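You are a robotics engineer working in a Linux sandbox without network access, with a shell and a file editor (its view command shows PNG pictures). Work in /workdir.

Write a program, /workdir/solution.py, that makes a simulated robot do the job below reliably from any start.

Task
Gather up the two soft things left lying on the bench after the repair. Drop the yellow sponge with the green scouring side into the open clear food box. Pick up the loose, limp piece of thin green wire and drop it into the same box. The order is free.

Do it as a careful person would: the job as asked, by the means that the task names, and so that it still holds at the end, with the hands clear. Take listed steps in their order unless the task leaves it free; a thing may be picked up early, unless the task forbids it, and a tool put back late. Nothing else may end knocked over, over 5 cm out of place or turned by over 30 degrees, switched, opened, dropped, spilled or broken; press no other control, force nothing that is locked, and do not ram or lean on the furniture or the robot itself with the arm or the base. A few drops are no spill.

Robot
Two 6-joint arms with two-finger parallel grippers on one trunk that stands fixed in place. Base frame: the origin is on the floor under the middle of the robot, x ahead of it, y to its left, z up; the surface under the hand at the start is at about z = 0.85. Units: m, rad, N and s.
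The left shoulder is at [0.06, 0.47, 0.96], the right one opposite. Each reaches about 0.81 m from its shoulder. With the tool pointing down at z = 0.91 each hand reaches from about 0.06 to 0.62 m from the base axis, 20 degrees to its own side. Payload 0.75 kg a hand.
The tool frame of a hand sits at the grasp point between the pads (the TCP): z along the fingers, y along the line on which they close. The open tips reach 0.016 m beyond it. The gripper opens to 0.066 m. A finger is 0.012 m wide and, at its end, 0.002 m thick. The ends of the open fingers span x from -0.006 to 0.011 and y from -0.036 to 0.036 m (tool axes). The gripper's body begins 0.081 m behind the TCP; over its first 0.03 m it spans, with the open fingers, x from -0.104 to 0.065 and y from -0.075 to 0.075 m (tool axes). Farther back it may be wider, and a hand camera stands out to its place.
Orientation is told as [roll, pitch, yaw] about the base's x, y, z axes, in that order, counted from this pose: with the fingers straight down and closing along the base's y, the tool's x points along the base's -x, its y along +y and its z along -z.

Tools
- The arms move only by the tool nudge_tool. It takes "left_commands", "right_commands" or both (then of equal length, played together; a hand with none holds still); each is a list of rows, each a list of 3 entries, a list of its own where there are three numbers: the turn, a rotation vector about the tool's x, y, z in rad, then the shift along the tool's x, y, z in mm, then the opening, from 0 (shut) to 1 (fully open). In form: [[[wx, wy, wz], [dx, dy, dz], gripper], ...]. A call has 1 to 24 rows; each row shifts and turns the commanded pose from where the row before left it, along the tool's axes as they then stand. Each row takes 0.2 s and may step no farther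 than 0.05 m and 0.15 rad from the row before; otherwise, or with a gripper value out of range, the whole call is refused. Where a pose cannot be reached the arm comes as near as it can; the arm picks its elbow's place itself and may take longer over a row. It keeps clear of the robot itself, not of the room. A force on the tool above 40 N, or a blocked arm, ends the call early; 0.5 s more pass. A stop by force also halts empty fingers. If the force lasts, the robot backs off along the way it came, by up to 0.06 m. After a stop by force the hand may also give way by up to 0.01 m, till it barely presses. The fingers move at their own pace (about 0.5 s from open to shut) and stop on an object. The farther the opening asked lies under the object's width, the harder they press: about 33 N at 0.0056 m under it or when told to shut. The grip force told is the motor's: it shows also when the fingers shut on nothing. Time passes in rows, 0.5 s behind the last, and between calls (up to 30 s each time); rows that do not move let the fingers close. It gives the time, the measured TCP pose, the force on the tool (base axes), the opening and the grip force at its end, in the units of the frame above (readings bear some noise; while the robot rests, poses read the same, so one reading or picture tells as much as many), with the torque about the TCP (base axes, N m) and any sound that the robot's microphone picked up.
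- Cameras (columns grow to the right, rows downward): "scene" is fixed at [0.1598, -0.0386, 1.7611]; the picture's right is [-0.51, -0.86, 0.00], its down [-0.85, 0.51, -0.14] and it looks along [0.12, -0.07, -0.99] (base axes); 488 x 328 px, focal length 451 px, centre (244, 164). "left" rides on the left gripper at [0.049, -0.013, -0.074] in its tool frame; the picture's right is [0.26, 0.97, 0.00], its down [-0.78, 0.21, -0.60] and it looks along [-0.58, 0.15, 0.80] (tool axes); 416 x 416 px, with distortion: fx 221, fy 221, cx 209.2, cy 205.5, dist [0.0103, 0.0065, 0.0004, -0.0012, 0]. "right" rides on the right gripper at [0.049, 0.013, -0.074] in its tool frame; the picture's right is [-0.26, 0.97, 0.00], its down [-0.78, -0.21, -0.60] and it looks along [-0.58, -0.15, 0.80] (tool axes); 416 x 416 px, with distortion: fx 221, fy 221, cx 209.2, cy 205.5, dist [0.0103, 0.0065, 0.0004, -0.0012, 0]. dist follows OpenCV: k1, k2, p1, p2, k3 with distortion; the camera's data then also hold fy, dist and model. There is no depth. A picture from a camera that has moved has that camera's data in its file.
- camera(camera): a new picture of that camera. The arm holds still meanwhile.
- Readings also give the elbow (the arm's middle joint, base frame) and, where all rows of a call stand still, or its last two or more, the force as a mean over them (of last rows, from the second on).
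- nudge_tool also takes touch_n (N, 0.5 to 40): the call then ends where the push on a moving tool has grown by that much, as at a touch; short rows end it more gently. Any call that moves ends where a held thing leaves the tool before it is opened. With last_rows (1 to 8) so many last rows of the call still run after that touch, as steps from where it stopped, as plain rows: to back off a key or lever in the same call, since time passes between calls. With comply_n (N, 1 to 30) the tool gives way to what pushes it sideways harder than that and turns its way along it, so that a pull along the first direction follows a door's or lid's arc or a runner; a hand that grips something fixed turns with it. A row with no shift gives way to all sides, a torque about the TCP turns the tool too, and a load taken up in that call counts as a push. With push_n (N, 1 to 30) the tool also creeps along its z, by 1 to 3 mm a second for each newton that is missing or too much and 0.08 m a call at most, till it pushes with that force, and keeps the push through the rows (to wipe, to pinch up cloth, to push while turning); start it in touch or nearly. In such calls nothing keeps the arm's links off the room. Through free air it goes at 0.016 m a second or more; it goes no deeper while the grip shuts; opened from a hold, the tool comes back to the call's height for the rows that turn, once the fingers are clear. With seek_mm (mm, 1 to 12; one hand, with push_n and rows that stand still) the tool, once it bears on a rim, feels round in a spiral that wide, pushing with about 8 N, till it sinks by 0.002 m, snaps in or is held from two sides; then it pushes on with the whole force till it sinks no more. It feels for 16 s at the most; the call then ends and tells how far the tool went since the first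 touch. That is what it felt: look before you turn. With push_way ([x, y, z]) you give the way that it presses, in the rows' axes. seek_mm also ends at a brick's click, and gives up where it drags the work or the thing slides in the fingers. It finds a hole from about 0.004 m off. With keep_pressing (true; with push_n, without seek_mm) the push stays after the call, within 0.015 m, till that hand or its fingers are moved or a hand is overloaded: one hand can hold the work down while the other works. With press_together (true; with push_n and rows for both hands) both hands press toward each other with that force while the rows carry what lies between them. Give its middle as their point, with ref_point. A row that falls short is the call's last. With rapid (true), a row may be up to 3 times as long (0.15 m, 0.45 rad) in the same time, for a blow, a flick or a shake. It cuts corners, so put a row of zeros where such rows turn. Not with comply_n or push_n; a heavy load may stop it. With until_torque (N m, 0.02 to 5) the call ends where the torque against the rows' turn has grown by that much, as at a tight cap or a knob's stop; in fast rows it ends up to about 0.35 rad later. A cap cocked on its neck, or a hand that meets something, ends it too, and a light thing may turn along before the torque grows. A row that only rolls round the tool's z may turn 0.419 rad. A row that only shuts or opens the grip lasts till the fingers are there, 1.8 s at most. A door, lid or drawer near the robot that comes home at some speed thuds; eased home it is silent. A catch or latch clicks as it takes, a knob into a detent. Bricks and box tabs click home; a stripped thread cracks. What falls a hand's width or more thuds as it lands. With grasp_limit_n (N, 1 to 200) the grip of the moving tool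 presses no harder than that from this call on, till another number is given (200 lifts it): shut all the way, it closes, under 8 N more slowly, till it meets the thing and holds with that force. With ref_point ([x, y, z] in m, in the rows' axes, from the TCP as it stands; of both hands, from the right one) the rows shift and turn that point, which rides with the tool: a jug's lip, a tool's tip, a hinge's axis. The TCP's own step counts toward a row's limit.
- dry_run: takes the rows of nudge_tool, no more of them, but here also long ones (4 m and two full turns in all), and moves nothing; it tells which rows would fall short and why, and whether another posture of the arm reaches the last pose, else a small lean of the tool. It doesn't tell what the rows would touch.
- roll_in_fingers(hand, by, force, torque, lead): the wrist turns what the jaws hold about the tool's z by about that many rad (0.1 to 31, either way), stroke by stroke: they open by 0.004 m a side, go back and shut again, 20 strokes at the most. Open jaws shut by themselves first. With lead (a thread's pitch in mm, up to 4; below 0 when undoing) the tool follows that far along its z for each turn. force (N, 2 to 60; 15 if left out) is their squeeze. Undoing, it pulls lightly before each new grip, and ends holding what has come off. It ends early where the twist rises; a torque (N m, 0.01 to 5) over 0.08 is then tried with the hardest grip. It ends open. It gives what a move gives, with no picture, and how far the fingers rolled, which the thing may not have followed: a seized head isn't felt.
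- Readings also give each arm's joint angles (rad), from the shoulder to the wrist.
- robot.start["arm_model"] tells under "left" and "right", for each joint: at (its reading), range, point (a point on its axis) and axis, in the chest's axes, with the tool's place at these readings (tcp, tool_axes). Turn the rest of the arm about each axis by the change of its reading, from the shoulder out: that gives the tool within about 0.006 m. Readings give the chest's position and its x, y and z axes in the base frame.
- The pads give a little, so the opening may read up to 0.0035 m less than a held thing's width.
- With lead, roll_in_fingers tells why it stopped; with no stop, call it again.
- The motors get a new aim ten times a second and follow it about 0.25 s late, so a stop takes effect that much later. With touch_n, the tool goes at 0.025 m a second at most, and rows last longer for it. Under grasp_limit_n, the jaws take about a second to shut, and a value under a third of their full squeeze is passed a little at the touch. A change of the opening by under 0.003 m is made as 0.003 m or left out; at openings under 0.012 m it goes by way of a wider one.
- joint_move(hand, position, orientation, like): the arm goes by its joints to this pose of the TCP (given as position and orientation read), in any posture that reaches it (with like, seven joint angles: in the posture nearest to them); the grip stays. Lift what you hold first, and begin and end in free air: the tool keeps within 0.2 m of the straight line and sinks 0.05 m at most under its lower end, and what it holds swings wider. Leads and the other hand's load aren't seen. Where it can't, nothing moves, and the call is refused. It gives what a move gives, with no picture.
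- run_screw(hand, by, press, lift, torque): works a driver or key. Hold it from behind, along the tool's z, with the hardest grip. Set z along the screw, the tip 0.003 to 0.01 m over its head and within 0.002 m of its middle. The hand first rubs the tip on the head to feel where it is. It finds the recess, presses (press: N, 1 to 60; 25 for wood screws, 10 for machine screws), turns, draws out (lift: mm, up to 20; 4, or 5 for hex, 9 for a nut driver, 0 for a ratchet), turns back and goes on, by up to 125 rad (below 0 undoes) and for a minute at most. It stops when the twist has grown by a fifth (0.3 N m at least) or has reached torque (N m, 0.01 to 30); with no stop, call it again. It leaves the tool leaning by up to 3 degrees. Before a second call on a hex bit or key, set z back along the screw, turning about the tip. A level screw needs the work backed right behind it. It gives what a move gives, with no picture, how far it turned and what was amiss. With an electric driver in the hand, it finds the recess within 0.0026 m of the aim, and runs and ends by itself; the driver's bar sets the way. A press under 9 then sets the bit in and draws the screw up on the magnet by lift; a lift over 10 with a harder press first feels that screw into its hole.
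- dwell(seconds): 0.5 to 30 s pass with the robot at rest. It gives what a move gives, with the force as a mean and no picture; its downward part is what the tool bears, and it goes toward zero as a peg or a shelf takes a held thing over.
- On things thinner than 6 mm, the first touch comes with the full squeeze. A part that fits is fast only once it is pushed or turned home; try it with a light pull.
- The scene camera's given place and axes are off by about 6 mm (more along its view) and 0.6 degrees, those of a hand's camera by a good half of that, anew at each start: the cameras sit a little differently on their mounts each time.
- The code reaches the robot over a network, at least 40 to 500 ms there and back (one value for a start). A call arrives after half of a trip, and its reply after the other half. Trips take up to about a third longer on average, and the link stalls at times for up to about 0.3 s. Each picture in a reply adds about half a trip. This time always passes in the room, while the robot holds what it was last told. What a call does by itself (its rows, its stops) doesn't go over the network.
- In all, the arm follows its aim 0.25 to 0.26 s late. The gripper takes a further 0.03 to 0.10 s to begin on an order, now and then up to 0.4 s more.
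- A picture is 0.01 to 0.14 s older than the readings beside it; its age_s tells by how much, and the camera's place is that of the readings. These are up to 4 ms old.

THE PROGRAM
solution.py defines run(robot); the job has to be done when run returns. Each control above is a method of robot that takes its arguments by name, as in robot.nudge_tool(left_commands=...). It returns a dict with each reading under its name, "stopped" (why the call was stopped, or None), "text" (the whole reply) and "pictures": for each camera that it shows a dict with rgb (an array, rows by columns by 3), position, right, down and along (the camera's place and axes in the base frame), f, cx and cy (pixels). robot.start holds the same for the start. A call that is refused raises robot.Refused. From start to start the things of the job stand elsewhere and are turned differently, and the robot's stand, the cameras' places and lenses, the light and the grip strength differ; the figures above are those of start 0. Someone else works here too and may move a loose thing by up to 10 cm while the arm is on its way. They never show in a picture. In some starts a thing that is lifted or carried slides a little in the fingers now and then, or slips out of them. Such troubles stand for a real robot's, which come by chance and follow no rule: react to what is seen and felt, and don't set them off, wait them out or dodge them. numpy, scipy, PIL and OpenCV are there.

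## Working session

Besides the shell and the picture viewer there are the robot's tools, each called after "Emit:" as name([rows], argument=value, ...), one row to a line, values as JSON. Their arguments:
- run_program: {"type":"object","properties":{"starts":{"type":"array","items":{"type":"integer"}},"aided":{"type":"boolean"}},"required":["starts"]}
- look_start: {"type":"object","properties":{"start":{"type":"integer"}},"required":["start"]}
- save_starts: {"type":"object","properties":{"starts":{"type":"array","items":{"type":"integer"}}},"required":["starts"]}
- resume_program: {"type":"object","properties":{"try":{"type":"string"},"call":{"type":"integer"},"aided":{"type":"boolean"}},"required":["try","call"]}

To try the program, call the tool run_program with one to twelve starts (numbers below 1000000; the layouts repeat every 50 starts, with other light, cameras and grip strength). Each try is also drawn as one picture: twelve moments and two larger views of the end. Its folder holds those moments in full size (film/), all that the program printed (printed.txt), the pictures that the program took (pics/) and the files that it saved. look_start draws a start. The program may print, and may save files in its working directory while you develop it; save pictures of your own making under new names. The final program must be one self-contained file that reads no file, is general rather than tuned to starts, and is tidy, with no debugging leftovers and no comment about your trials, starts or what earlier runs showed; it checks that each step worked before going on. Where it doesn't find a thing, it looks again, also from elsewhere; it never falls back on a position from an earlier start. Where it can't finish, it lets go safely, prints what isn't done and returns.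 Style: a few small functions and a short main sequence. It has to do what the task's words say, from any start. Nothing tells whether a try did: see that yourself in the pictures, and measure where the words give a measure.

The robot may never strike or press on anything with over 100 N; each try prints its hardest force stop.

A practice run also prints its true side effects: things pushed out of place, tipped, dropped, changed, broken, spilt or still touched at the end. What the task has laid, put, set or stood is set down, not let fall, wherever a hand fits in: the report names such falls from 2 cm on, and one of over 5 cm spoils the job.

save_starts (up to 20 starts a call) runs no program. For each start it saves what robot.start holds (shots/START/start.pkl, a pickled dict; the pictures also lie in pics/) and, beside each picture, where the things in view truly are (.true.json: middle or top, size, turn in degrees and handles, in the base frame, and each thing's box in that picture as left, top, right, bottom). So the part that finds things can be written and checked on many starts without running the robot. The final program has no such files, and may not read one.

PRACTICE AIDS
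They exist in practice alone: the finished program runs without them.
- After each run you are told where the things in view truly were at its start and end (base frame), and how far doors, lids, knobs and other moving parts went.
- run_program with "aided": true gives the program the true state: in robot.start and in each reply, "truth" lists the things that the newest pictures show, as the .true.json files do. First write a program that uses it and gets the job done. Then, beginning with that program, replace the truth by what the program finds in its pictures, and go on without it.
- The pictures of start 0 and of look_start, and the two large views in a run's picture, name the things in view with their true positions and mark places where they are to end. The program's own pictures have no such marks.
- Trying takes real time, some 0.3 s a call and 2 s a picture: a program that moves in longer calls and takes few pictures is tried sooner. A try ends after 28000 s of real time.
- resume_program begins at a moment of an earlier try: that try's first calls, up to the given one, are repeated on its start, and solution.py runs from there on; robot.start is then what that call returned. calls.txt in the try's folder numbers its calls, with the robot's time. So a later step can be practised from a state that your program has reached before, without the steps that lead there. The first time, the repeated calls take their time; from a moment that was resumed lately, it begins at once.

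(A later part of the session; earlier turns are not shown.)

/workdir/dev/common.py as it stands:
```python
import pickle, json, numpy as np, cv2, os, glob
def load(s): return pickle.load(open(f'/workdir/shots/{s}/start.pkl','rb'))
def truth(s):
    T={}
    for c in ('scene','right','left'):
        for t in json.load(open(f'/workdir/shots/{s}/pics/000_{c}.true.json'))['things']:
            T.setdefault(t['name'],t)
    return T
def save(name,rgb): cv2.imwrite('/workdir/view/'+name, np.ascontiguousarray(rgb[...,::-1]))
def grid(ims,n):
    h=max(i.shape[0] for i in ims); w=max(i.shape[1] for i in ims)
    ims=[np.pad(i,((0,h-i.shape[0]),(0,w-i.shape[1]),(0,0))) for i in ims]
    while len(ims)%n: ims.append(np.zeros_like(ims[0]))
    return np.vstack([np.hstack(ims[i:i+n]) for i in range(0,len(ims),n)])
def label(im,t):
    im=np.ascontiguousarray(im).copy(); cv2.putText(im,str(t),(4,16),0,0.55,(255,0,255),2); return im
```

View /workdir/view/scenes0.png

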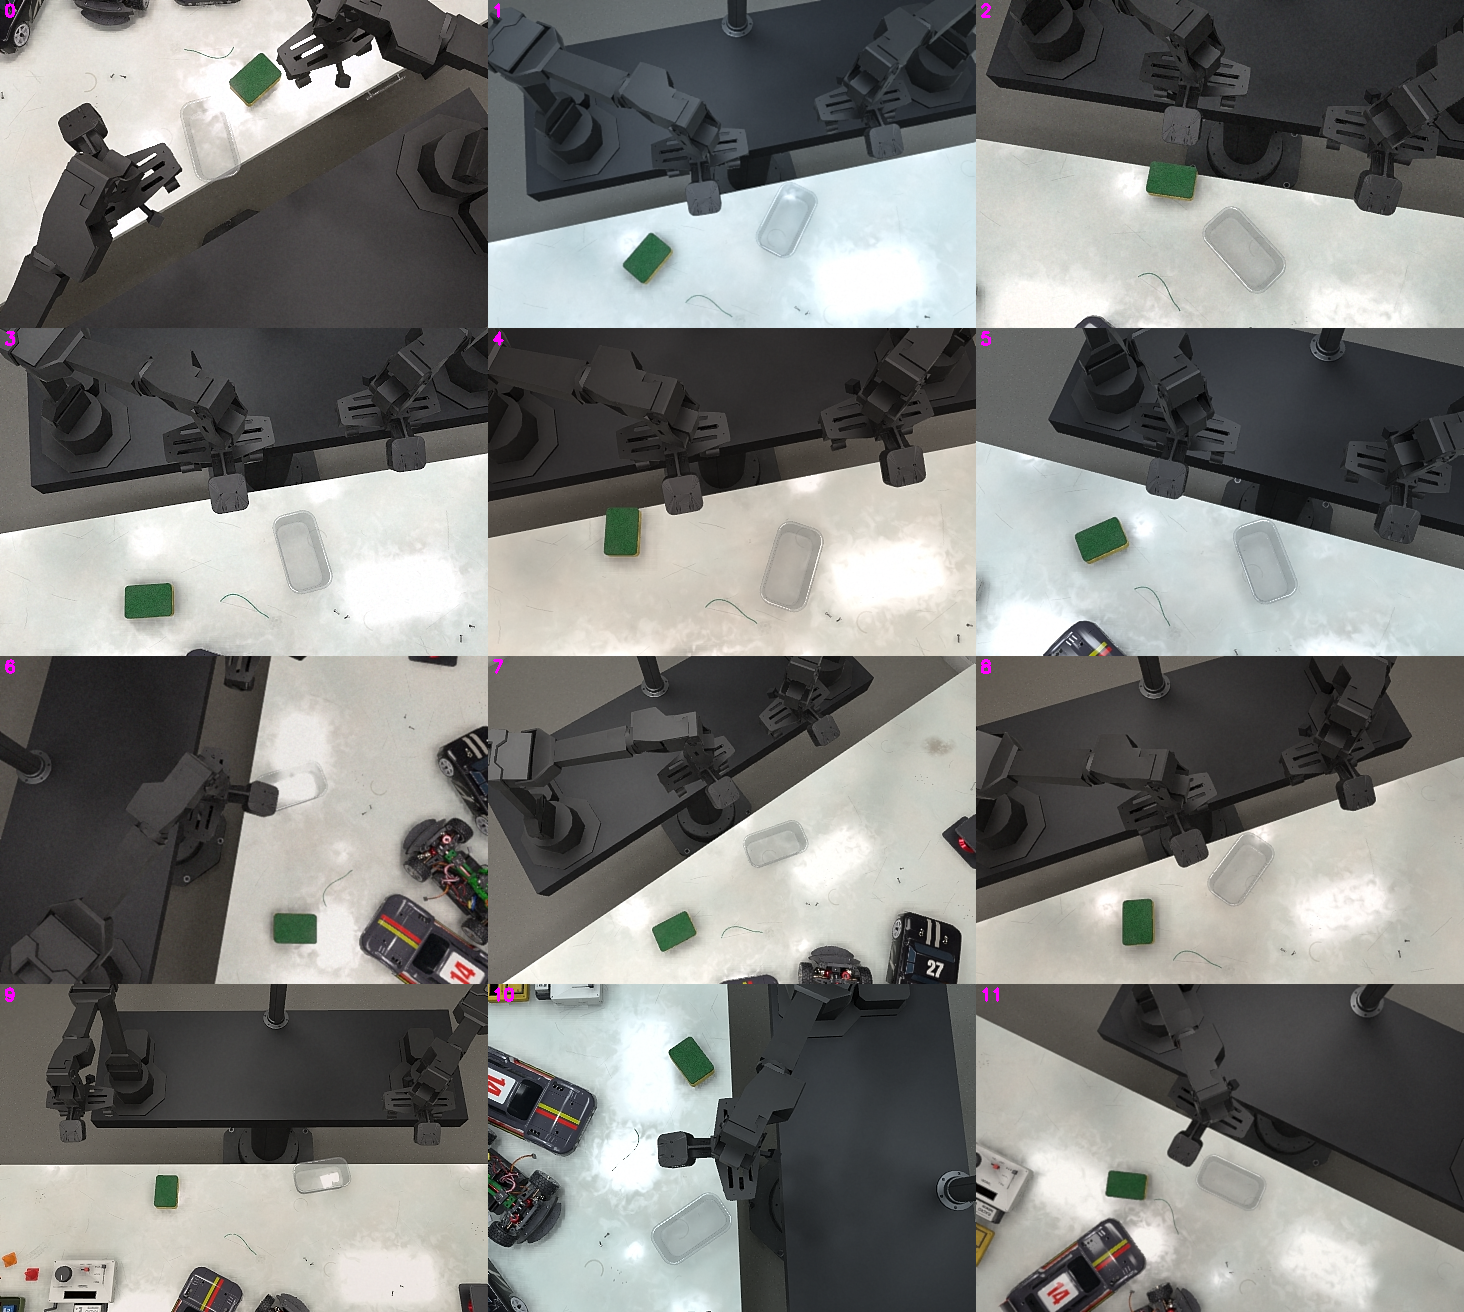

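View /workdir/view/scenes1.png

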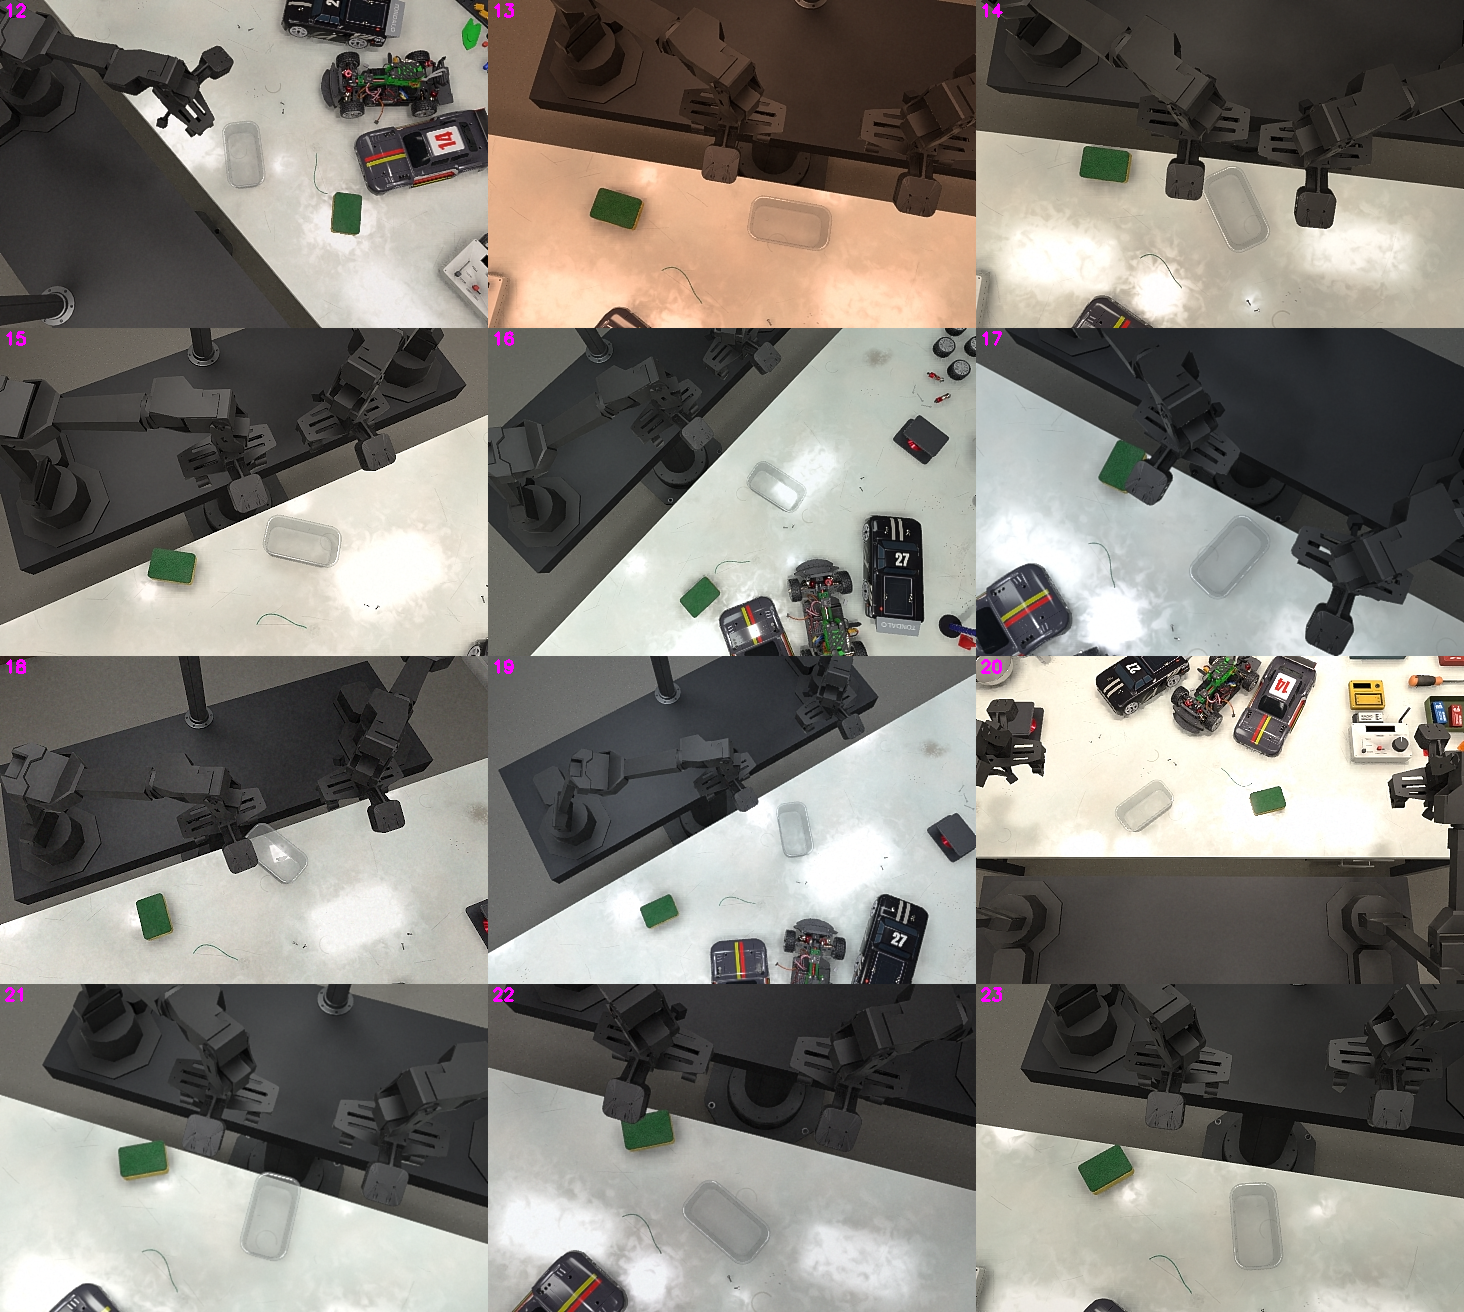

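View /workdir/view/scenes2.png

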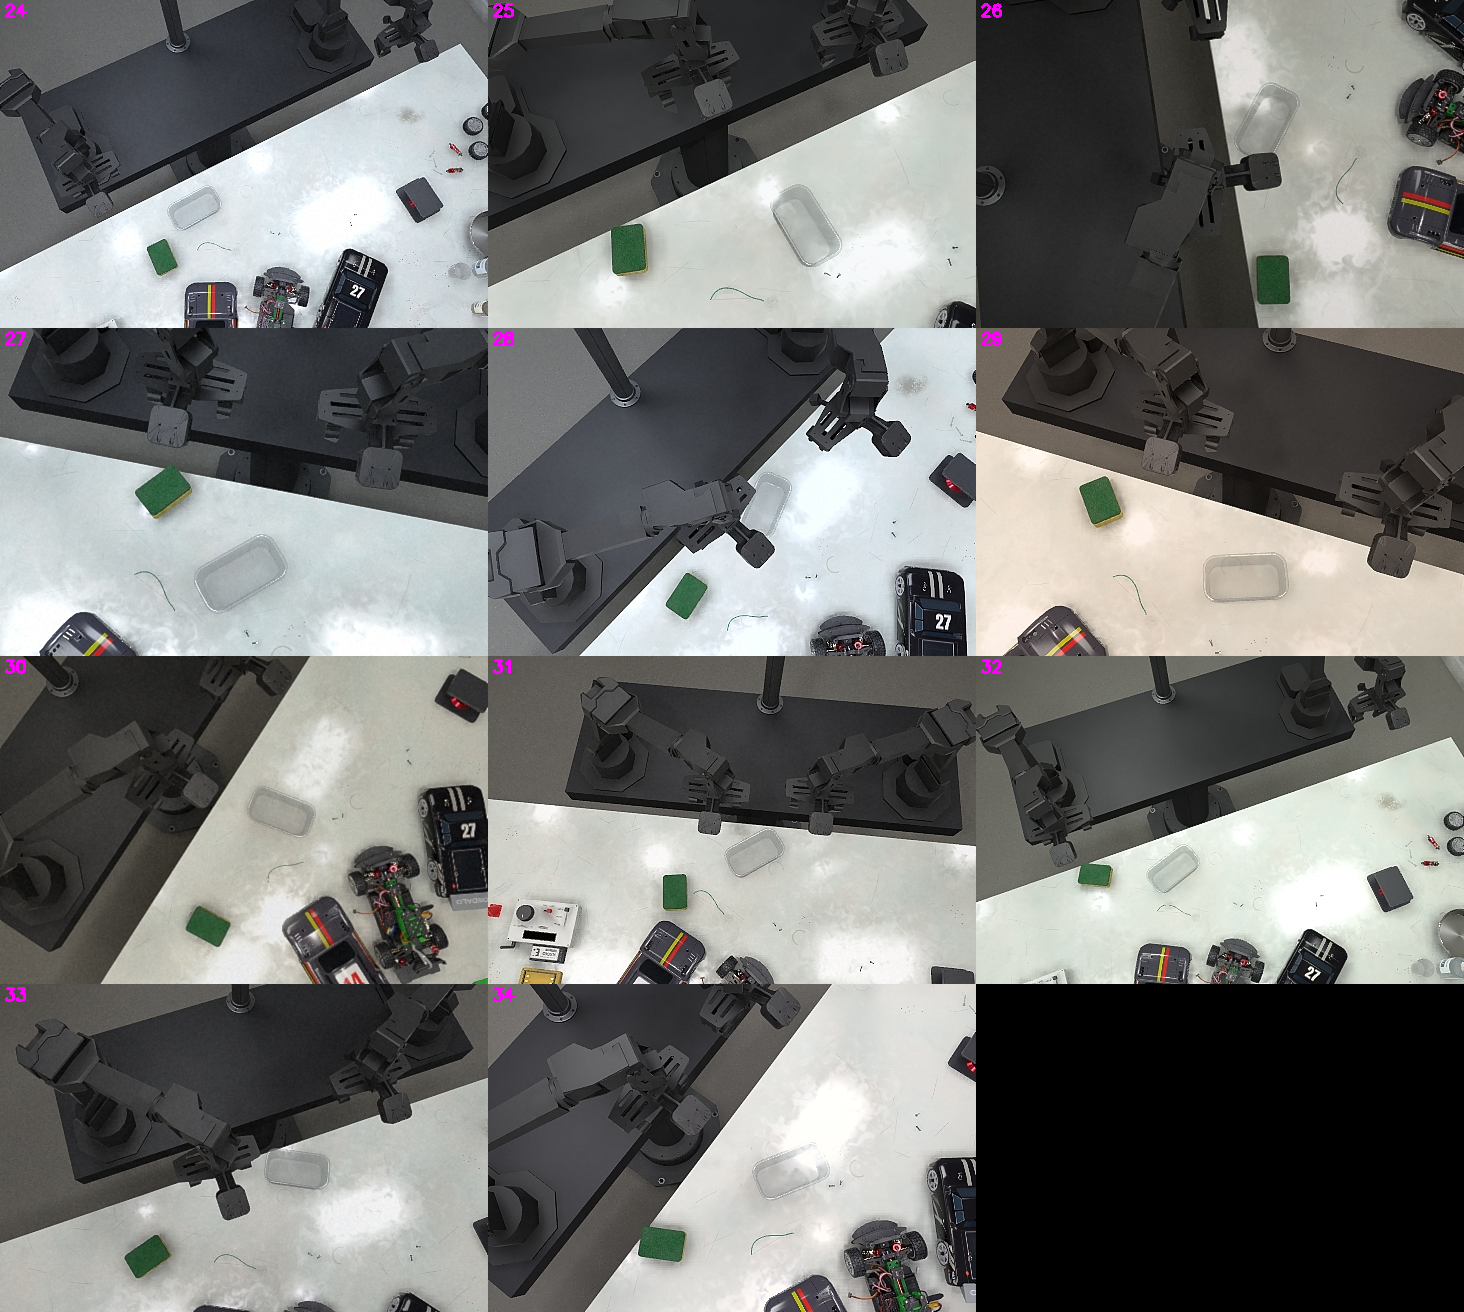

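```bash
cd /workdir/dev; python3 -c "
from common import *
save('rights0.png',grid([label(load(s)['pictures']['right']['rgb'],s) for s in range(1,13)],4))
for s in range(35):
    d=load(s);p=d['pictures']['scene'];r=d['pictures']['right']
    print(s,p['position'],p['along'],p['f'],p['rgb'].shape,r['f'],r['rgb'].shape, truth(s).get('green wire',{}).get('corners'))
"
```

```text
0 [ 0.1598 -0.0386  1.7611] [ 0.1224 -0.0726 -0.9898] 450.6 (328, 488, 3) 221.0 (416, 416, 3) [[0.551, -0.125, 0.851], [0.551, -0.125, 0.851], [0.493, -0.202, 0.851], [0.502, -0.217, 0.851]]
1 [ 0.5627 -0.1654  1.772 ] [-0.3387  0.0717 -0.9381] 408.8 (328, 488, 3) 221.0 (416, 416, 3) [[0.551, -0.175, 0.851], [0.551, -0.175, 0.851], [0.493, -0.252, 0.851], [0.502, -0.267, 0.851]]
2 [ 0.5623 -0.0019  1.7513] [-0.2664 -0.0437 -0.9629] 450.6 (328, 488, 3) 221.0 (416, 416, 3) [[0.601, -0.075, 0.851], [0.601, -0.075, 0.851], [0.543, -0.152, 0.851], [0.552, -0.167, 0.851]]
3 [ 0.5651 -0.17    1.8009] [-0.2855  0.0493 -0.9571] 450.6 (328, 488, 3) 221.0 (416, 416, 3) [[0.551, -0.125, 0.851], [0.551, -0.125, 0.851], [0.493, -0.202, 0.851], [0.502, -0.217, 0.851]]
4 [ 0.5215 -0.0696  1.7632] [-0.2446  0.0492 -0.9684] 450.6 (328, 488, 3) 221.0 (416, 416, 3) [[0.551, -0.025, 0.851], [0.551, -0.025, 0.851], [0.493, -0.102, 0.851], [0.502, -0.117, 0.851]]
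5 [ 0.5898 -0.0611  1.7811] [-0.334  -0.0934 -0.9379] 450.6 (328, 488, 3) 221.0 (416, 416, 3) [[0.551, -0.175, 0.851], [0.551, -0.175, 0.851], [0.493, -0.252, 0.851], [0.502, -0.267, 0.851]]
6 [ 0.3731 -0.2304  1.8149] [-0.0313  0.1878 -0.9817] 413.6 (328, 488, 3) 221.0 (416, 416, 3) [[0.601, -0.125, 0.851], [0.601, -0.125, 0.851], [0.543, -0.202, 0.851], [0.552, -0.217, 0.851]]
7 [ 0.5617 -0.2432  1.7955] [-0.2422  0.1715 -0.9549] 356.5 (328, 488, 3) 221.0 (416, 416, 3) [[0.601, -0.175, 0.851], [0.601, -0.175, 0.851], [0.543, -0.252, 0.851], [0.552, -0.267, 0.851]]
8 [ 0.5396 -0.0779  1.7645] [-0.3091  0.1094 -0.9447] 397.2 (328, 488, 3) 221.0 (416, 416, 3) [[0.551, -0.075, 0.851], [0.551, -0.075, 0.851], [0.493, -0.152, 0.851], [0.502, -0.167, 0.851]]
9 [ 0.7498 -0.0894  2.1664] [-0.3448 -0.0018 -0.9387] 450.6 (328, 488, 3) 221.0 (416, 416, 3) [[0.601, -0.075, 0.851], [0.601, -0.075, 0.851], [0.543, -0.152, 0.851], [0.552, -0.167, 0.851]]
10 [0.2877 0.0361 1.8428] [-0.0058 -0.144  -0.9896] 450.6 (328, 488, 3) 221.0 (416, 416, 3) [[0.551, -0.075, 0.851], [0.551, -0.075, 0.851], [0.493, -0.152, 0.851], [0.502, -0.167, 0.851]]
11 [ 0.4216 -0.1253  1.9745] [-0.0957 -0.0463 -0.9943] 450.6 (328, 488, 3) 221.0 (416, 416, 3) [[0.551, -0.175, 0.851], [0.551, -0.175, 0.851], [0.493, -0.252, 0.851], [0.502, -0.267, 0.851]]
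12 [ 0.1566 -0.2537  1.9271] [ 0.1717  0.2067 -0.9632] 450.6 (328, 488, 3) 221.0 (416, 416, 3) [[0.501, -0.125, 0.851], [0.501, -0.125, 0.851], [0.443, -0.202, 0.851], [0.452, -0.217, 0.851]]
13 [ 0.504  -0.0717  1.7983] [-0.2546 -0.0409 -0.9662] 450.6 (328, 488, 3) 221.0 (416, 416, 3) [[0.551, -0.125, 0.851], [0.551, -0.125, 0.851], [0.493, -0.202, 0.851], [0.502, -0.217, 0.851]]
14 [ 0.3866 -0.0621  1.79  ] [-0.1061 -0.0126 -0.9943] 450.6 (328, 488, 3) 221.0 (416, 416, 3) [[0.551, -0.125, 0.851], [0.551, -0.125, 0.851], [0.493, -0.202, 0.851], [0.502, -0.217, 0.851]]
15 [ 0.5301 -0.2075  1.7543] [-0.3293  0.1481 -0.9325] 410.4 (328, 488, 3) 221.0 (416, 416, 3) [[0.551, -0.075, 0.851], [0.551, -0.075, 0.851], [0.493, -0.152, 0.851], [0.502, -0.167, 0.851]]
16 [ 0.5647 -0.2043  1.8222] [-0.1332  0.1479 -0.98  ] 339.3 (328, 488, 3) 221.0 (416, 416, 3) [[0.601, -0.175, 0.851], [0.601, -0.175, 0.851], [0.543, -0.252, 0.851], [0.552, -0.267, 0.851]]
17 [0.4595 0.1026 1.7724] [-0.196  -0.106  -0.9749] 450.6 (328, 488, 3) 221.0 (416, 416, 3) [[0.551, -0.075, 0.851], [0.551, -0.075, 0.851], [0.493, -0.152, 0.851], [0.502, -0.167, 0.851]]
18 [ 0.5395 -0.1215  1.7586] [-0.3699  0.1361 -0.919 ] 369.2 (328, 488, 3) 221.0 (416, 416, 3) [[0.501, -0.125, 0.851], [0.501, -0.125, 0.851], [0.443, -0.202, 0.851], [0.452, -0.217, 0.851]]
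19 [ 0.6688 -0.2703  2.1609] [-0.2711  0.1635 -0.9486] 450.6 (328, 488, 3) 221.0 (416, 416, 3) [[0.551, -0.125, 0.851], [0.551, -0.125, 0.851], [0.493, -0.202, 0.851], [0.502, -0.217, 0.851]]
20 [ 0.0774 -0.0757  1.9029] [ 0.2479  0.0017 -0.9688] 375.0 (328, 488, 3) 221.0 (416, 416, 3) None
21 [5.5430e-01 1.1000e-03 1.7425e+00] [-0.3326 -0.1046 -0.9373] 450.6 (328, 488, 3) 221.0 (416, 416, 3) [[0.551, -0.125, 0.851], [0.551, -0.125, 0.851], [0.493, -0.202, 0.851], [0.502, -0.217, 0.851]]
22 [ 0.5062 -0.0168  1.7335] [-0.15   -0.0379 -0.988 ] 450.6 (328, 488, 3) 221.0 (416, 416, 3) [[0.601, -0.125, 0.851], [0.601, -0.125, 0.851], [0.543, -0.202, 0.851], [0.552, -0.217, 0.851]]
23 [ 0.636  -0.0706  1.7466] [-0.3423 -0.0525 -0.9381] 450.6 (328, 488, 3) 221.0 (416, 416, 3) [[0.601, -0.125, 0.851], [0.601, -0.125, 0.851], [0.543, -0.202, 0.851], [0.552, -0.217, 0.851]]
24 [ 0.7199 -0.2179  2.2576] [-0.2734  0.1434 -0.9511] 450.6 (328, 488, 3) 221.0 (416, 416, 3) None
25 [ 0.6655 -0.2289  1.7575] [-0.3647  0.1832 -0.9129] 443.2 (328, 488, 3) 221.0 (416, 416, 3) [[0.601, -0.125, 0.851], [0.601, -0.125, 0.851], [0.543, -0.202, 0.851], [0.552, -0.217, 0.851]]
26 [ 0.2855 -0.1897  1.7888] [ 0.0247  0.1443 -0.9892] 441.1 (328, 488, 3) 221.0 (416, 416, 3) [[0.601, -0.075, 0.851], [0.601, -0.075, 0.851], [0.543, -0.152, 0.851], [0.552, -0.167, 0.851]]
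27 [0.5725 0.0104 1.7158] [-0.3023 -0.0602 -0.9513] 450.6 (328, 488, 3) 221.0 (416, 416, 3) [[0.551, -0.125, 0.851], [0.551, -0.125, 0.851], [0.493, -0.202, 0.851], [0.502, -0.217, 0.851]]
28 [ 0.3697 -0.1688  1.7912] [-0.1563  0.1684 -0.9732] 361.0 (328, 488, 3) 221.0 (416, 416, 3) [[0.501, -0.175, 0.851], [0.501, -0.175, 0.851], [0.443, -0.252, 0.851], [0.452, -0.267, 0.851]]
29 [0.6173 0.0986 1.7639] [-0.3624 -0.1153 -0.9249] 450.6 (328, 488, 3) 221.0 (416, 416, 3) [[0.551, -0.075, 0.851], [0.551, -0.075, 0.851], [0.493, -0.152, 0.851], [0.502, -0.167, 0.851]]
30 [ 0.4661 -0.1701  1.8089] [-0.0657  0.1035 -0.9925] 374.9 (328, 488, 3) 221.0 (416, 416, 3) [[0.601, -0.075, 0.851], [0.601, -0.075, 0.851], [0.543, -0.152, 0.851], [0.552, -0.167, 0.851]]
31 [ 0.68   -0.0285  2.0966] [-0.3553 -0.0358 -0.9341] 450.6 (328, 488, 3) 221.0 (416, 416, 3) [[0.501, -0.075, 0.851], [0.501, -0.075, 0.851], [0.443, -0.152, 0.851], [0.452, -0.167, 0.851]]
32 [ 0.8268 -0.1677  2.252 ] [-0.3394  0.127  -0.932 ] 450.6 (328, 488, 3) 221.0 (416, 416, 3) None
33 [ 0.5284 -0.249   1.8414] [-0.2761  0.094  -0.9565] 379.3 (328, 488, 3) 221.0 (416, 416, 3) [[0.551, -0.225, 0.851], [0.551, -0.225, 0.851], [0.493, -0.302, 0.851], [0.502, -0.317, 0.851]]
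34 [ 0.5076 -0.2199  1.7714] [-0.1368  0.1866 -0.9729] 409.4 (328, 488, 3) 221.0 (416, 416, 3) [[0.601, -0.125, 0.851], [0.601, -0.125, 0.851], [0.543, -0.202, 0.851], [0.552, -0.217, 0.851]]
```

View /workdir/view/rights0.png

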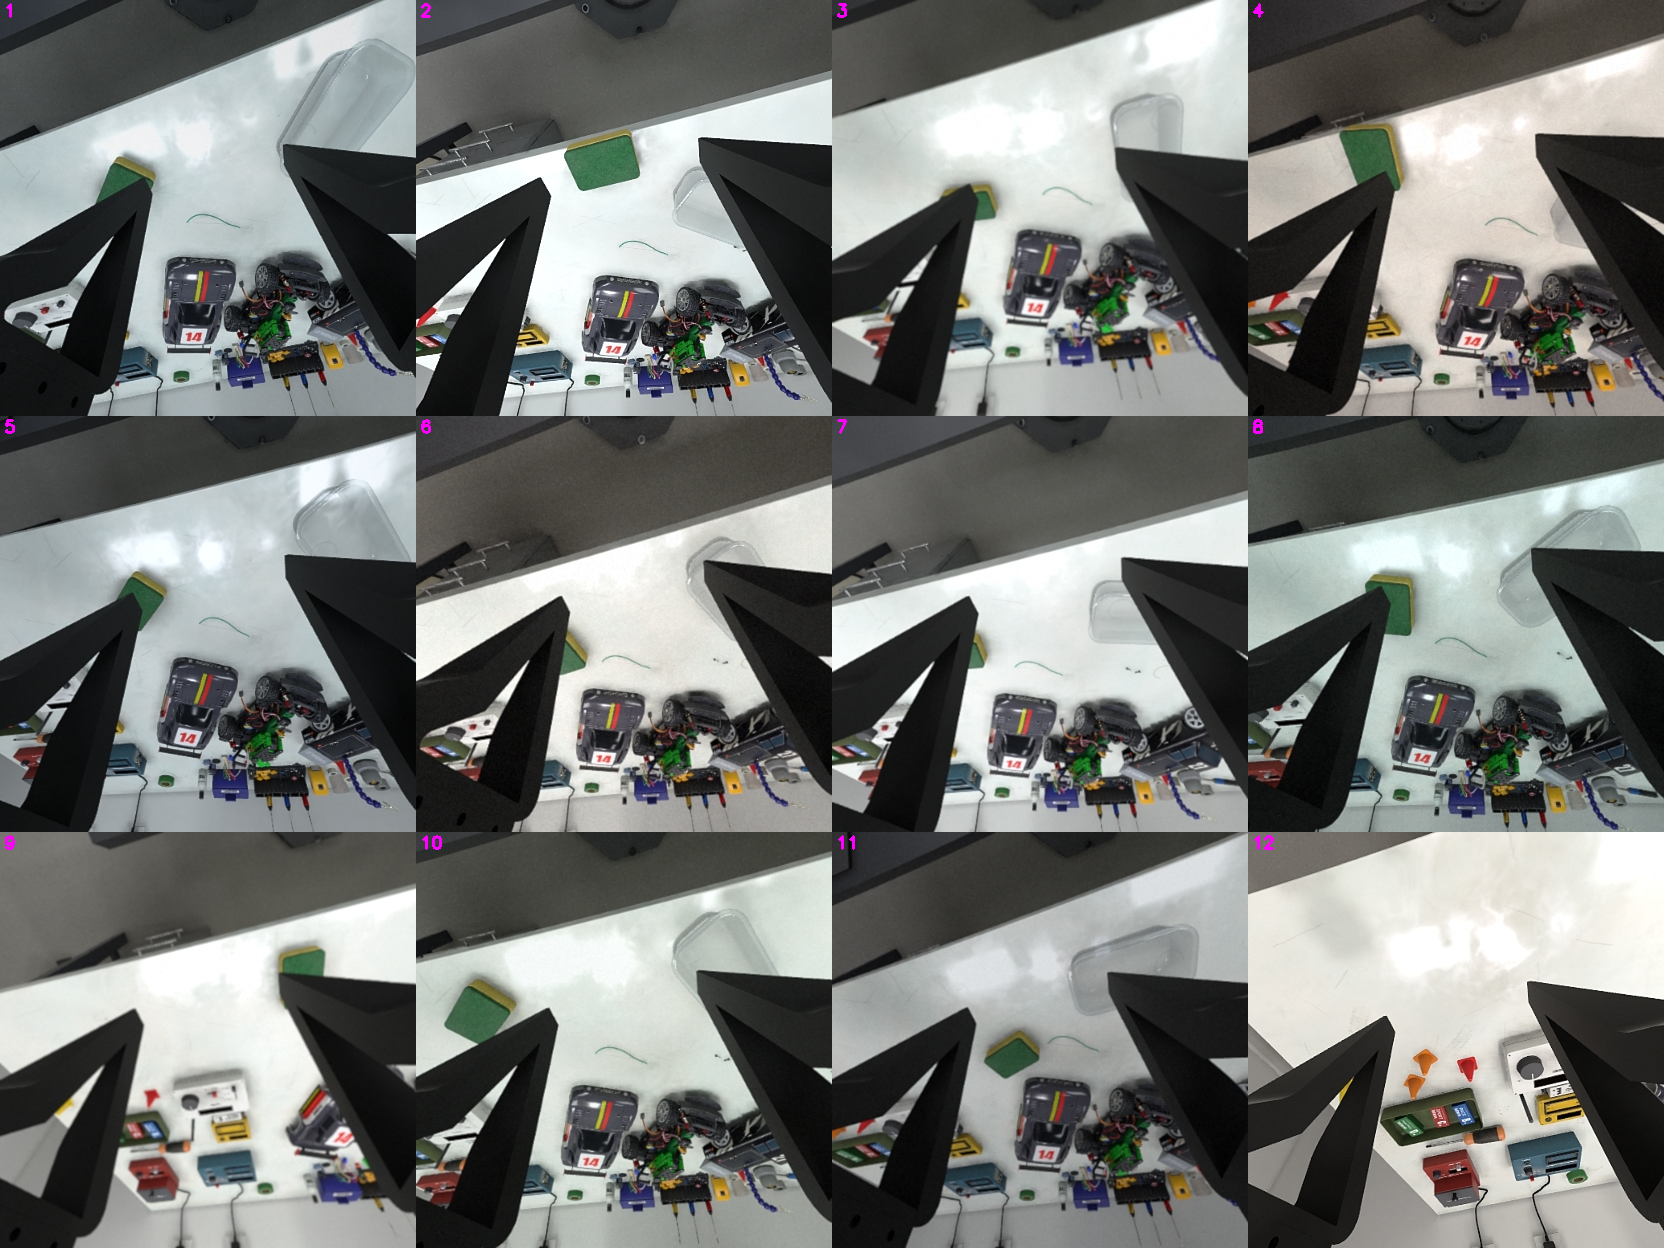

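```bash
cd /workdir; cat > solution.py <<'E'
import numpy as np, pickle
def run(robot):
    log=[]
    def show(tag,r):
        log.append((tag,r))
        print(tag,r['time_s'],r['right_position'],r['right_orientation'],r['right_ft_force'],r['right_finger_gap'],r['stopped'],list(r.get('pictures',{})))
    show('start',robot.start)
    print([m for m in dir(robot) if not m.startswith('_')])
    z=[[0,0,0],[0,0,0],1]
    r=robot.nudge_tool(right_commands=[z]); show('zero',r); print(r['text']); print(r.keys())
    for i in range(2): show('zero',robot.nudge_tool(right_commands=[z]))
    show('x+100',robot.nudge_tool(right_commands=[[[0,0,0],[-25,0,0],1]]*4))
    for i in range(2): show('zero',robot.nudge_tool(right_commands=[z]))
    show('z-100',robot.nudge_tool(right_commands=[[[0,0,0],[0,0,25],1]]*4))
    for i in range(4): show('y+2',robot.nudge_tool(right_commands=[[[0,0,0],[0,2,0],1]]))
    for i in range(4): show('y-2',robot.nudge_tool(right_commands=[[[0,0,0],[0,-2,0],1]]))
    show('dwell',robot.dwell(seconds=2))
    show('shut',robot.nudge_tool(right_commands=[[[0,0,0],[0,0,0],0]]))
    show('0.25',robot.nudge_tool(right_commands=[[[0,0,0],[0,0,0],0.25]]))
    r=robot.camera(camera='right'); print(r.keys(), r['text']); log.append(('cam',r))
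    r=robot.dry_run(right_commands=[[[0,0,0],[-300,100,0],1]]); print(r)
    pickle.dump(log,open('log.pkl','wb'))
E
```

```text
(no output)
```

Emit:
run_program(starts=[0], aided=true)

```text
start 0: the program ran to its end; ended at 22 s after 20 calls; force stops 0; side effects: none; picture: runs/003_start0/film.png
truly, at the start (base frame, m): sponge middle [0.412, -0.216, 0.866]; food box middle [0.344, -0.074, 0.88], turned -15.0 degrees; green wire middle [0.513, -0.168, 0.851]
truly, at the end (base frame, m): sponge middle [0.412, -0.216, 0.866]; food box middle [0.344, -0.074, 0.88], turned -15.0 degrees; green wire middle [0.513, -0.168, 0.851]; front left wheel middle [0.687, -0.102, 0.88], turned to -0.0 degrees (shut 0.0, open 360.0); suspension arm middle [0.714, -0.078, 0.874], turned to -0.0 degrees (shut 0.0, open 7.0); rally car shell middle [0.752, -0.293, 0.89], turned -27.0 degrees; radio transmitter middle [0.646, -0.6, 0.893], turned -90.0 degrees; rally car chassis middle [0.803, -0.11, 0.911], turned -39.0 degrees; rear left wheel middle [0.826, -0.216, 0.88], turned to -0.0 degrees (shut 0.0, open 360.0); motor fan middle [0.828, -0.16, 0.895], turned to -0.0 degrees (shut 0.0, open 360.0); battery pack middle [0.702, -0.577, 0.874], turned -90.0 degrees
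truly, parts that move: front left wheel turns from 0 (shut) to 360 (open) degrees: -0 at the start, -0 to -0 on the way, -0 at the end; servo lead turns from 0 (shut) to 50 (open) degrees: 0 at the start, 0 to 0 on the way, 0 at the end; servo lead turns from 0 (shut) to 50 (open) degrees: -0 at the start, -0 to -0 on the way, -0 at the end; suspension arm turns from 0 (shut) to 7 (open) degrees: -0 at the start, -0 to -0 on the way, -0 at the end; rear left wheel turns from 0 (shut) to 360 (open) degrees: -0 at the start, -0 to -0 on the way, -0 at the end; motor fan turns from 0 (shut) to 360 (open) degrees: -0 at the start, -0 to -0 on the way, -0 at the end; steering wheel turns from 0 (shut) to 90 (open) degrees: 45 at the start, 45 to 45 on the way, 45 at the end
 4.8, 4.9] 0.066 None []
dwell 18.5 [0.4187, -0.269, 0.9967] [-0.005, 0.012, 0.0] [4.5, 3.6, 2.6] 0.066 None []
shut 19.9 [0.4187, -0.2691, 0.9966] [-0.005, 0.012, 0.0] [3.6, 3.8, 1.8] 0.0 None []
0.25 21.5 [0.4186, -0.2692, 0.9965] [-0.005, 0.012, 0.0] [-0.8, 0.1, -0.9] 0.016 None []
dict_keys(['stopped', 'text', 'taken', 'truth', 'pictures']) taken
{'stopped': None, 'text': 'right hand would fall short: row 1 (row 1: the arm is stretched; short by 0.17 m and 0.0 rad; no clear posture reaches the last pose from here)', 'right hand would fall short': 'row 1 (row 1: the arm is stretched; short by 0.17 m and 0.0 rad; no clear posture reaches the last pose from here)', 'truth': [{'name': 'sponge', 'centre': [0.412, -0.216, 0.866], 'corners': [[0.451, -0.253, 0.853], [0.432, -0.166, 0.853], [0.373, -0.179, 0.853], [0.392, -0.266, 0.867]], 'top_z': 0.882}, {'name': 'food box', 'centre': [0.344, -0.074, 0.88], 'size': [0.162, 0.09, 0.061], 'yaw': -15.0, 'tilt': 0, 'foot_top_z': [0.85, 0.911]}, {'name': 'green wire',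 'centre': [0.513, -0.168, 0.851], 'corners': [[0.551, -0.125, 0.851], [0.551, -0.125, 0.851], [0.493, -0.202, 0.851], [0.502, -0.217, 0.851]], 'top_z': 0.851}, {'name': 'front left wheel', 'centre': [0.687, -0.102, 0.88], 'moves': 'turns', 'axis': [-0.63, -0.77, 0.0], 'pivot': [0.687, -0.102, 0.88], 'now': -0.0, 'shut_open': [0.0, 360.0]}, {'name': 'suspension arm', 'centre': [0.714, -0.078, 0.874], 'moves': 'turns', 'axis': [-0.77, 0.63, 0.0], 'pivot': [0.722, -0.06, 0.88], 'now': -0.0, 'shut_open': [0.0, 7.0]}, {'name': 'rally car shell', 'centre': [0.752, -0.293, 0.89], 'size': [0.319, 0.16, 0.08], 'yaw': -27.0, 'tilt': 0, 'foot_top_z': [0.85, 0.93]}, {'name': 'radio transmitter', 'centre': [0.646, -0.6, 0.893], 'size': [0.17, 0.154, 0.085], 'yaw': -90.0, 'tilt': 0, 'foot_top_z': [0.85, 0.935]}, {'name': 'rally car chassis', 'centre': [0.803, -0.11, 0.911], 'size': [0.332, 0.122, 0.106], 'yaw': -39.0, 'tilt': 0, 'foot_top_z': [0.858, 0.964]}, {'name': 'rear left wheel', 'centre': [0.826, -0.216, 0.88], 'moves': 'turns', 'axis': [-0.63, -0.77, 0.0], 'pivot': [0.827, -0.216, 0.88], 'now': -0.0, 'shut_open': [0.0, 360.0]}, {'name': 'motor fan', 'centre': [0.828, -0.16, 0.895], 'moves': 'turns', 'axis': [0.0, 0.0, 1.0], 'pivot': [0.828, -0.16, 0.898], 'now': -0.0, 'shut_open': [0.0, 360.0]}, {'name': 'battery pack', 'centre': [0.702, -0.577, 0.874], 'size': [0.072, 0.03, 0.019], 'yaw': -90.0, 'tilt': 0, 'foot_top_z': [0.864, 0.883]}], 'pictures': {}}
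```

```bash
cd /workdir; ls -R runs/003_start0 | head -70 | tr '\n' ' '; cut -c1-400 runs/003_start0/printed.txt | head -60; cat runs/003_start0/calls.txt | cut -c1-200 | head -8
```

```text
runs/003_start0: calls.txt film film.png log.pkl pics printed.txt solution.py  runs/003_start0/film: 00_0s.png 01_0s.png 02_5s.png 03_5s.png 04_5s.png 05_11s.png 06_11s.png 07_18s.png 08_18s.png 09_18s.png 10_22s.png 11_22s.png  runs/003_start0/pics: 000_left.json 000_left.png 000_right.json 000_right.png 000_scene.json 000_scene.png 022_right.json 022_right.png start 0.0 [0.3193, -0.2705, 1.098] [-0.003, 0.007, 0.002] [-0.1, -0.1, -0.4] 0.066 None ['scene', 'right', 'left']
['Refused', 'start']
zero 0.8 [0.3193, -0.2705, 1.098] [-0.003, 0.007, 0.002] [1.6, 0.7, 2.1] 0.066 None []
time_s: 0.8
left_position: [0.2833, 0.0631, 1.0974]
left_orientation: [0.012, 0.009, -0.002]
left_ft_force: [-8.1, 15.4, -10.7]
left_mean force: [-7.23, 13.31, -9.98]
left_moment: [-0.31, -0.06, -0.06]
left_finger_gap: 0.066
left_grasp_force: 0.1
left_joint angles: [1.068, 0.44, 0.0, 0.826, 0.002, 1.894, 1.066]
left_elbow: [0.147, 0.311, 1.2062]
right_position: [0.3193, -0.2705, 1.098]
right_orientation: [-0.003, 0.007, 0.002]
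right_ft_force: [1.6, 0.7, 2.1]
right_mean force: [1.48, 0.47, 2.07]
right_moment: [-0.16, 0.32, 0.02]
right_finger_gap: 0.066
right_grasp_force: 0.1
right_joint angles: [0.654, -0.094, 0.0, 1.553, 0.002, 1.693, 0.653]
right_elbow: [0.0842, -0.4512, 1.264]
right joints allow a turn about the tool's z of: [2.269, -3.665]
chest position: [-0.0, -0.0001, 0.9603]
chest axes: [[1.0, 0.0, 0.0], [0.0, 1.0, 0.0], [0.0, 0.0, 1.0]]
dict_keys(['stopped', 'text', 'time_s', 'left_position', 'left_orientation', 'left_ft_force', 'left_mean force', 'left_moment', 'left_finger_gap', 'left_grasp_force', 'left_joint angles', 'left_elbow', 'right_position', 'right_orientation', 'right_ft_force', 'right_mean force', 'right_moment', 'right_finger_gap', 'right_grasp_force', 'right_joint angles', 'right_elbow', "right joints allow a turn 
zero 1.8 [0.3193, -0.2704, 1.098] [-0.003, 0.007, 0.002] [1.5, 0.8, 2.1] 0.066 None []
zero 2.8 [0.3192, -0.2704, 1.0979] [-0.003, 0.007, 0.002] [1.4, 0.5, 2.0] 0.066 None []
x+100 4.4 [0.4163, -0.2709, 1.0982] [0.0, 0.003, 0.002] [-15.9, -8.4, -12.1] 0.066 None []
zero 5.3 [0.4176, -0.2704, 1.0988] [0.0, 0.003, 0.002] [-16.1, -7.3, -12.1] 0.066 None []
zero 6.3 [0.4178, -0.2704, 1.099] [0.0, 0.003, 0.002] [-15.4, -7.4, -10.9] 0.066 None []
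z-100 7.8 [0.4196, -0.27, 1.0031] [0.002, 0.0, 0.002] [2.3, 2.8, 5.8] 0.066 None []
y+2 8.8 [0.4194, -0.2699, 1.0023] [0.002, 0.0, 0.002] [-0.5, -0.2, 5.3] 0.066 None []
y+2 9.8 [0.4188, -0.2685, 1.0012] [0.0, 0.002, 0.0] [-5.4, -4.7, 0.1] 0.066 None []
y+2 10.7 [0.4183, -0.2672, 0.9997] [-0.002, 0.005, 0.0] [-12.4, -6.9, -3.5] 0.066 None []
y+2 11.7 [0.4178, -0.2651, 0.9988] [-0.003, 0.007, 0.0] [-14.3, -9.5, -4.9] 0.066 None []
y-2 12.7 [0.4179, -0.265, 0.999] [-0.002, 0.007, 0.0] [-10.4, -6.1, -2.0] 0.066 None []
y-2 13.7 [0.4184, -0.2658, 0.9987] [-0.002, 0.007, 0.0] [-0.3, 0.6, 1.3] 0.066 None []
y-2 14.8 [0.4193, -0.2672, 0.9987] [-0.002, 0.007, 0.002] [5.5, 3.2, 4.6] 0.066 None []
y-2 15.7 [0.4189, -0.2687, 0.997] [-0.005, 0.01, 0.002] [6.1, 4.8, 4.9] 0.066 None []
dwell 18.5 [0.4187, -0.269, 0.9967] [-0.005, 0.012, 0.0] [4.5, 3.6, 2.6] 0.066 None []
shut 19.9 [0.4187, -0.2691, 0.9966] [-0.005, 0.012, 0.0] [3.6, 3.8, 1.8] 0.0 None []
0.25 21.5 [0.4186, -0.2692, 0.9965] [-0.005, 0.012, 0.0] [-0.8, 0.1, -0.9] 0.016 None []
dict_keys(['stopped', 'text', 'taken', 'truth', 'pictures']) taken
{'stopped': None, 'text': 'right hand would fall short: row 1 (row 1: the arm is stretched; short by 0.17 m and 0.0 rad; no clear posture reaches the last pose from here)', 'right hand would fall short': 'row 1 (row 1: the arm is stretched; short by 0.17 m and 0.0 rad; no clear posture reaches the last pose from here)', 'truth': [{'name': 'sponge', 'centre': [0.412, -0.216, 0.866], 'corners': [[0.
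1 0.8 s nudge_tool
2 1.8 s nudge_tool
3 2.8 s nudge_tool
4 4.4 s nudge_tool
5 5.3 s nudge_tool
6 6.3 s nudge_tool
7 7.8 s nudge_tool
8 8.8 s nudge_tool
```

```bash
cd /workdir; cat > dev/motion.py <<'E'
import numpy as np, pickle, cv2
from scipy.spatial.transform import Rotation as Rot
DOWN=np.diag([-1.,1,-1])
def unit(v): return np.asarray(v,float)/np.linalg.norm(v)
def pose_of(r,side): return np.array(r[side+'_position']), Rot.from_euler('xyz',r[side+'_orientation']).as_matrix()@DOWN
class Arm:
    def __init__(s,robot,side):
        s.robot,s.side=robot,side; s.r=robot.start
        s.p,s.R=pose_of(s.r,side); s.gap=0.066
        s.shoulder=np.array([0.06,0.47 if side=='left' else -0.47,0.96])
    def pose(s): return pose_of(s.r,s.side)
    def move(s,p=None,R=None,gap=None,step=0.03,hold=0,**kw):
        p=s.p if p is None else np.array(p,float); R=s.R if R is None else R
        if gap is not None: s.gap=gap
        w=Rot.from_matrix(s.R.T@R).as_rotvec()
        n=int(max(1,np.ceil(np.linalg.norm(p-s.p)/step),np.ceil(np.linalg.norm(w)/0.14)))
        rows=[]; Rk=s.R
        for k in range(n):
            rows.append([(w/n).tolist(),(Rk.T@(p-s.p)*1000/n).tolist(),s.gap/0.066]); Rk=Rk@Rot.from_rotvec(w/n).as_matrix()
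        rows+=[[[0,0,0],[0,0,0],s.gap/0.066]]*hold
        s.p,s.R=p,R
        for i in range(0,len(rows),24):
            s.r=s.robot.nudge_tool(**{s.side+'_commands':rows[i:i+24]},**kw)
            if s.r['stopped']: s.p,s.R=s.pose(); break
        q,Q=s.pose()
        print(s.side,'t',s.r['time_s'],'cmd',np.round(p,4),'err',np.round((q-p)*1000,1),np.round(np.degrees(Rot.from_matrix(Q@R.T).as_rotvec()),1),'F',s.r[s.side+'_ft_force'],'gap',s.r[s.side+'_finger_gap'],s.r[s.side+'_grasp_force'],s.r['stopped'])
        return s.r
    def orient(s,p,ang):
        out=p[:2]-s.shoulder[:2]
        d=np.array([np.cos(ang),np.sin(ang)])
        if d@out<0: ang+=np.pi
        R=Rot.from_euler('z',ang).as_matrix()@DOWN
        ax=unit(np.cross([0,0,-1],np.append(out,0)))
        for a in np.radians(np.arange(0,60,1)):
            Q=Rot.from_rotvec(ax*a).as_matrix()@R
            if np.linalg.norm(p-0.2*Q[:,2]-s.shoulder)<0.585: break
        return Q
E
cat dev/motion.py > solution.py; cat >> solution.py <<'E'
def run(robot):
    log=[]
    L,R=Arm(robot,'left'),Arm(robot,'right')
    def snap(tag,c='right'):
        r=robot.camera(camera=c); log.append((tag,c,r['pictures'][c],R.r,r.get('truth'))); return r
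    L.move([0.25,0.42,1.12],DOWN,step=0.04); R.move([0.25,-0.55,1.12],DOWN,step=0.04)
    T={t['name']:t for t in snap('scene','scene')['truth']}
    T.update({t['name']:t for t in robot.start['truth']})
    b=T['food box']; bp=np.array(b['centre']); ba=np.radians(b['yaw'])
    for h in (0.2,0.13,0.08):
        p=np.array([bp[0],bp[1],0.85+h]); R.move(p,R.orient(p,ba),hold=2); snap(f'box{h}')
    R.move(R.p+[0,0,0.05])
    c=np.array(T['sponge']['corners'])[:,:2]; e=max([c[1]-c[0],c[2]-c[1]],key=np.linalg.norm); sa=np.arctan2(e[1],e[0]); sp=c.mean(0)
    for h in (0.14,0.09,0.06):
        p=np.array([sp[0],sp[1],0.85+h]); R.move(p,R.orient(p,sa),hold=2); snap(f'sponge{h}')
    R.move(R.p+[0,0,0.05])
    wp=np.array(T['green wire']['centre'])
    for h,g in ((0.11,0.066),(0.06,0.066),(0.035,0.02)):
        p=np.array([wp[0],wp[1],0.85+h]); R.move(p,R.orient(p,np.radians(58)),gap=g,hold=2); snap(f'wire{h}')
    for i in range(9):
        R.move(R.p-[0,0,0.003],hold=2)
        if i%4==0: snap(f'down{i}')
    R.move(gap=0); snap('shut')
    R.move(R.p+[0,0,0.03],step=0.01); snap('lift')
    R.move(R.p+[0,0,0.08],step=0.02); snap('lift2'); snap('scene2','scene')
    pickle.dump(log,open('log.pkl','wb'))
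E
```

```text
(no output)
```

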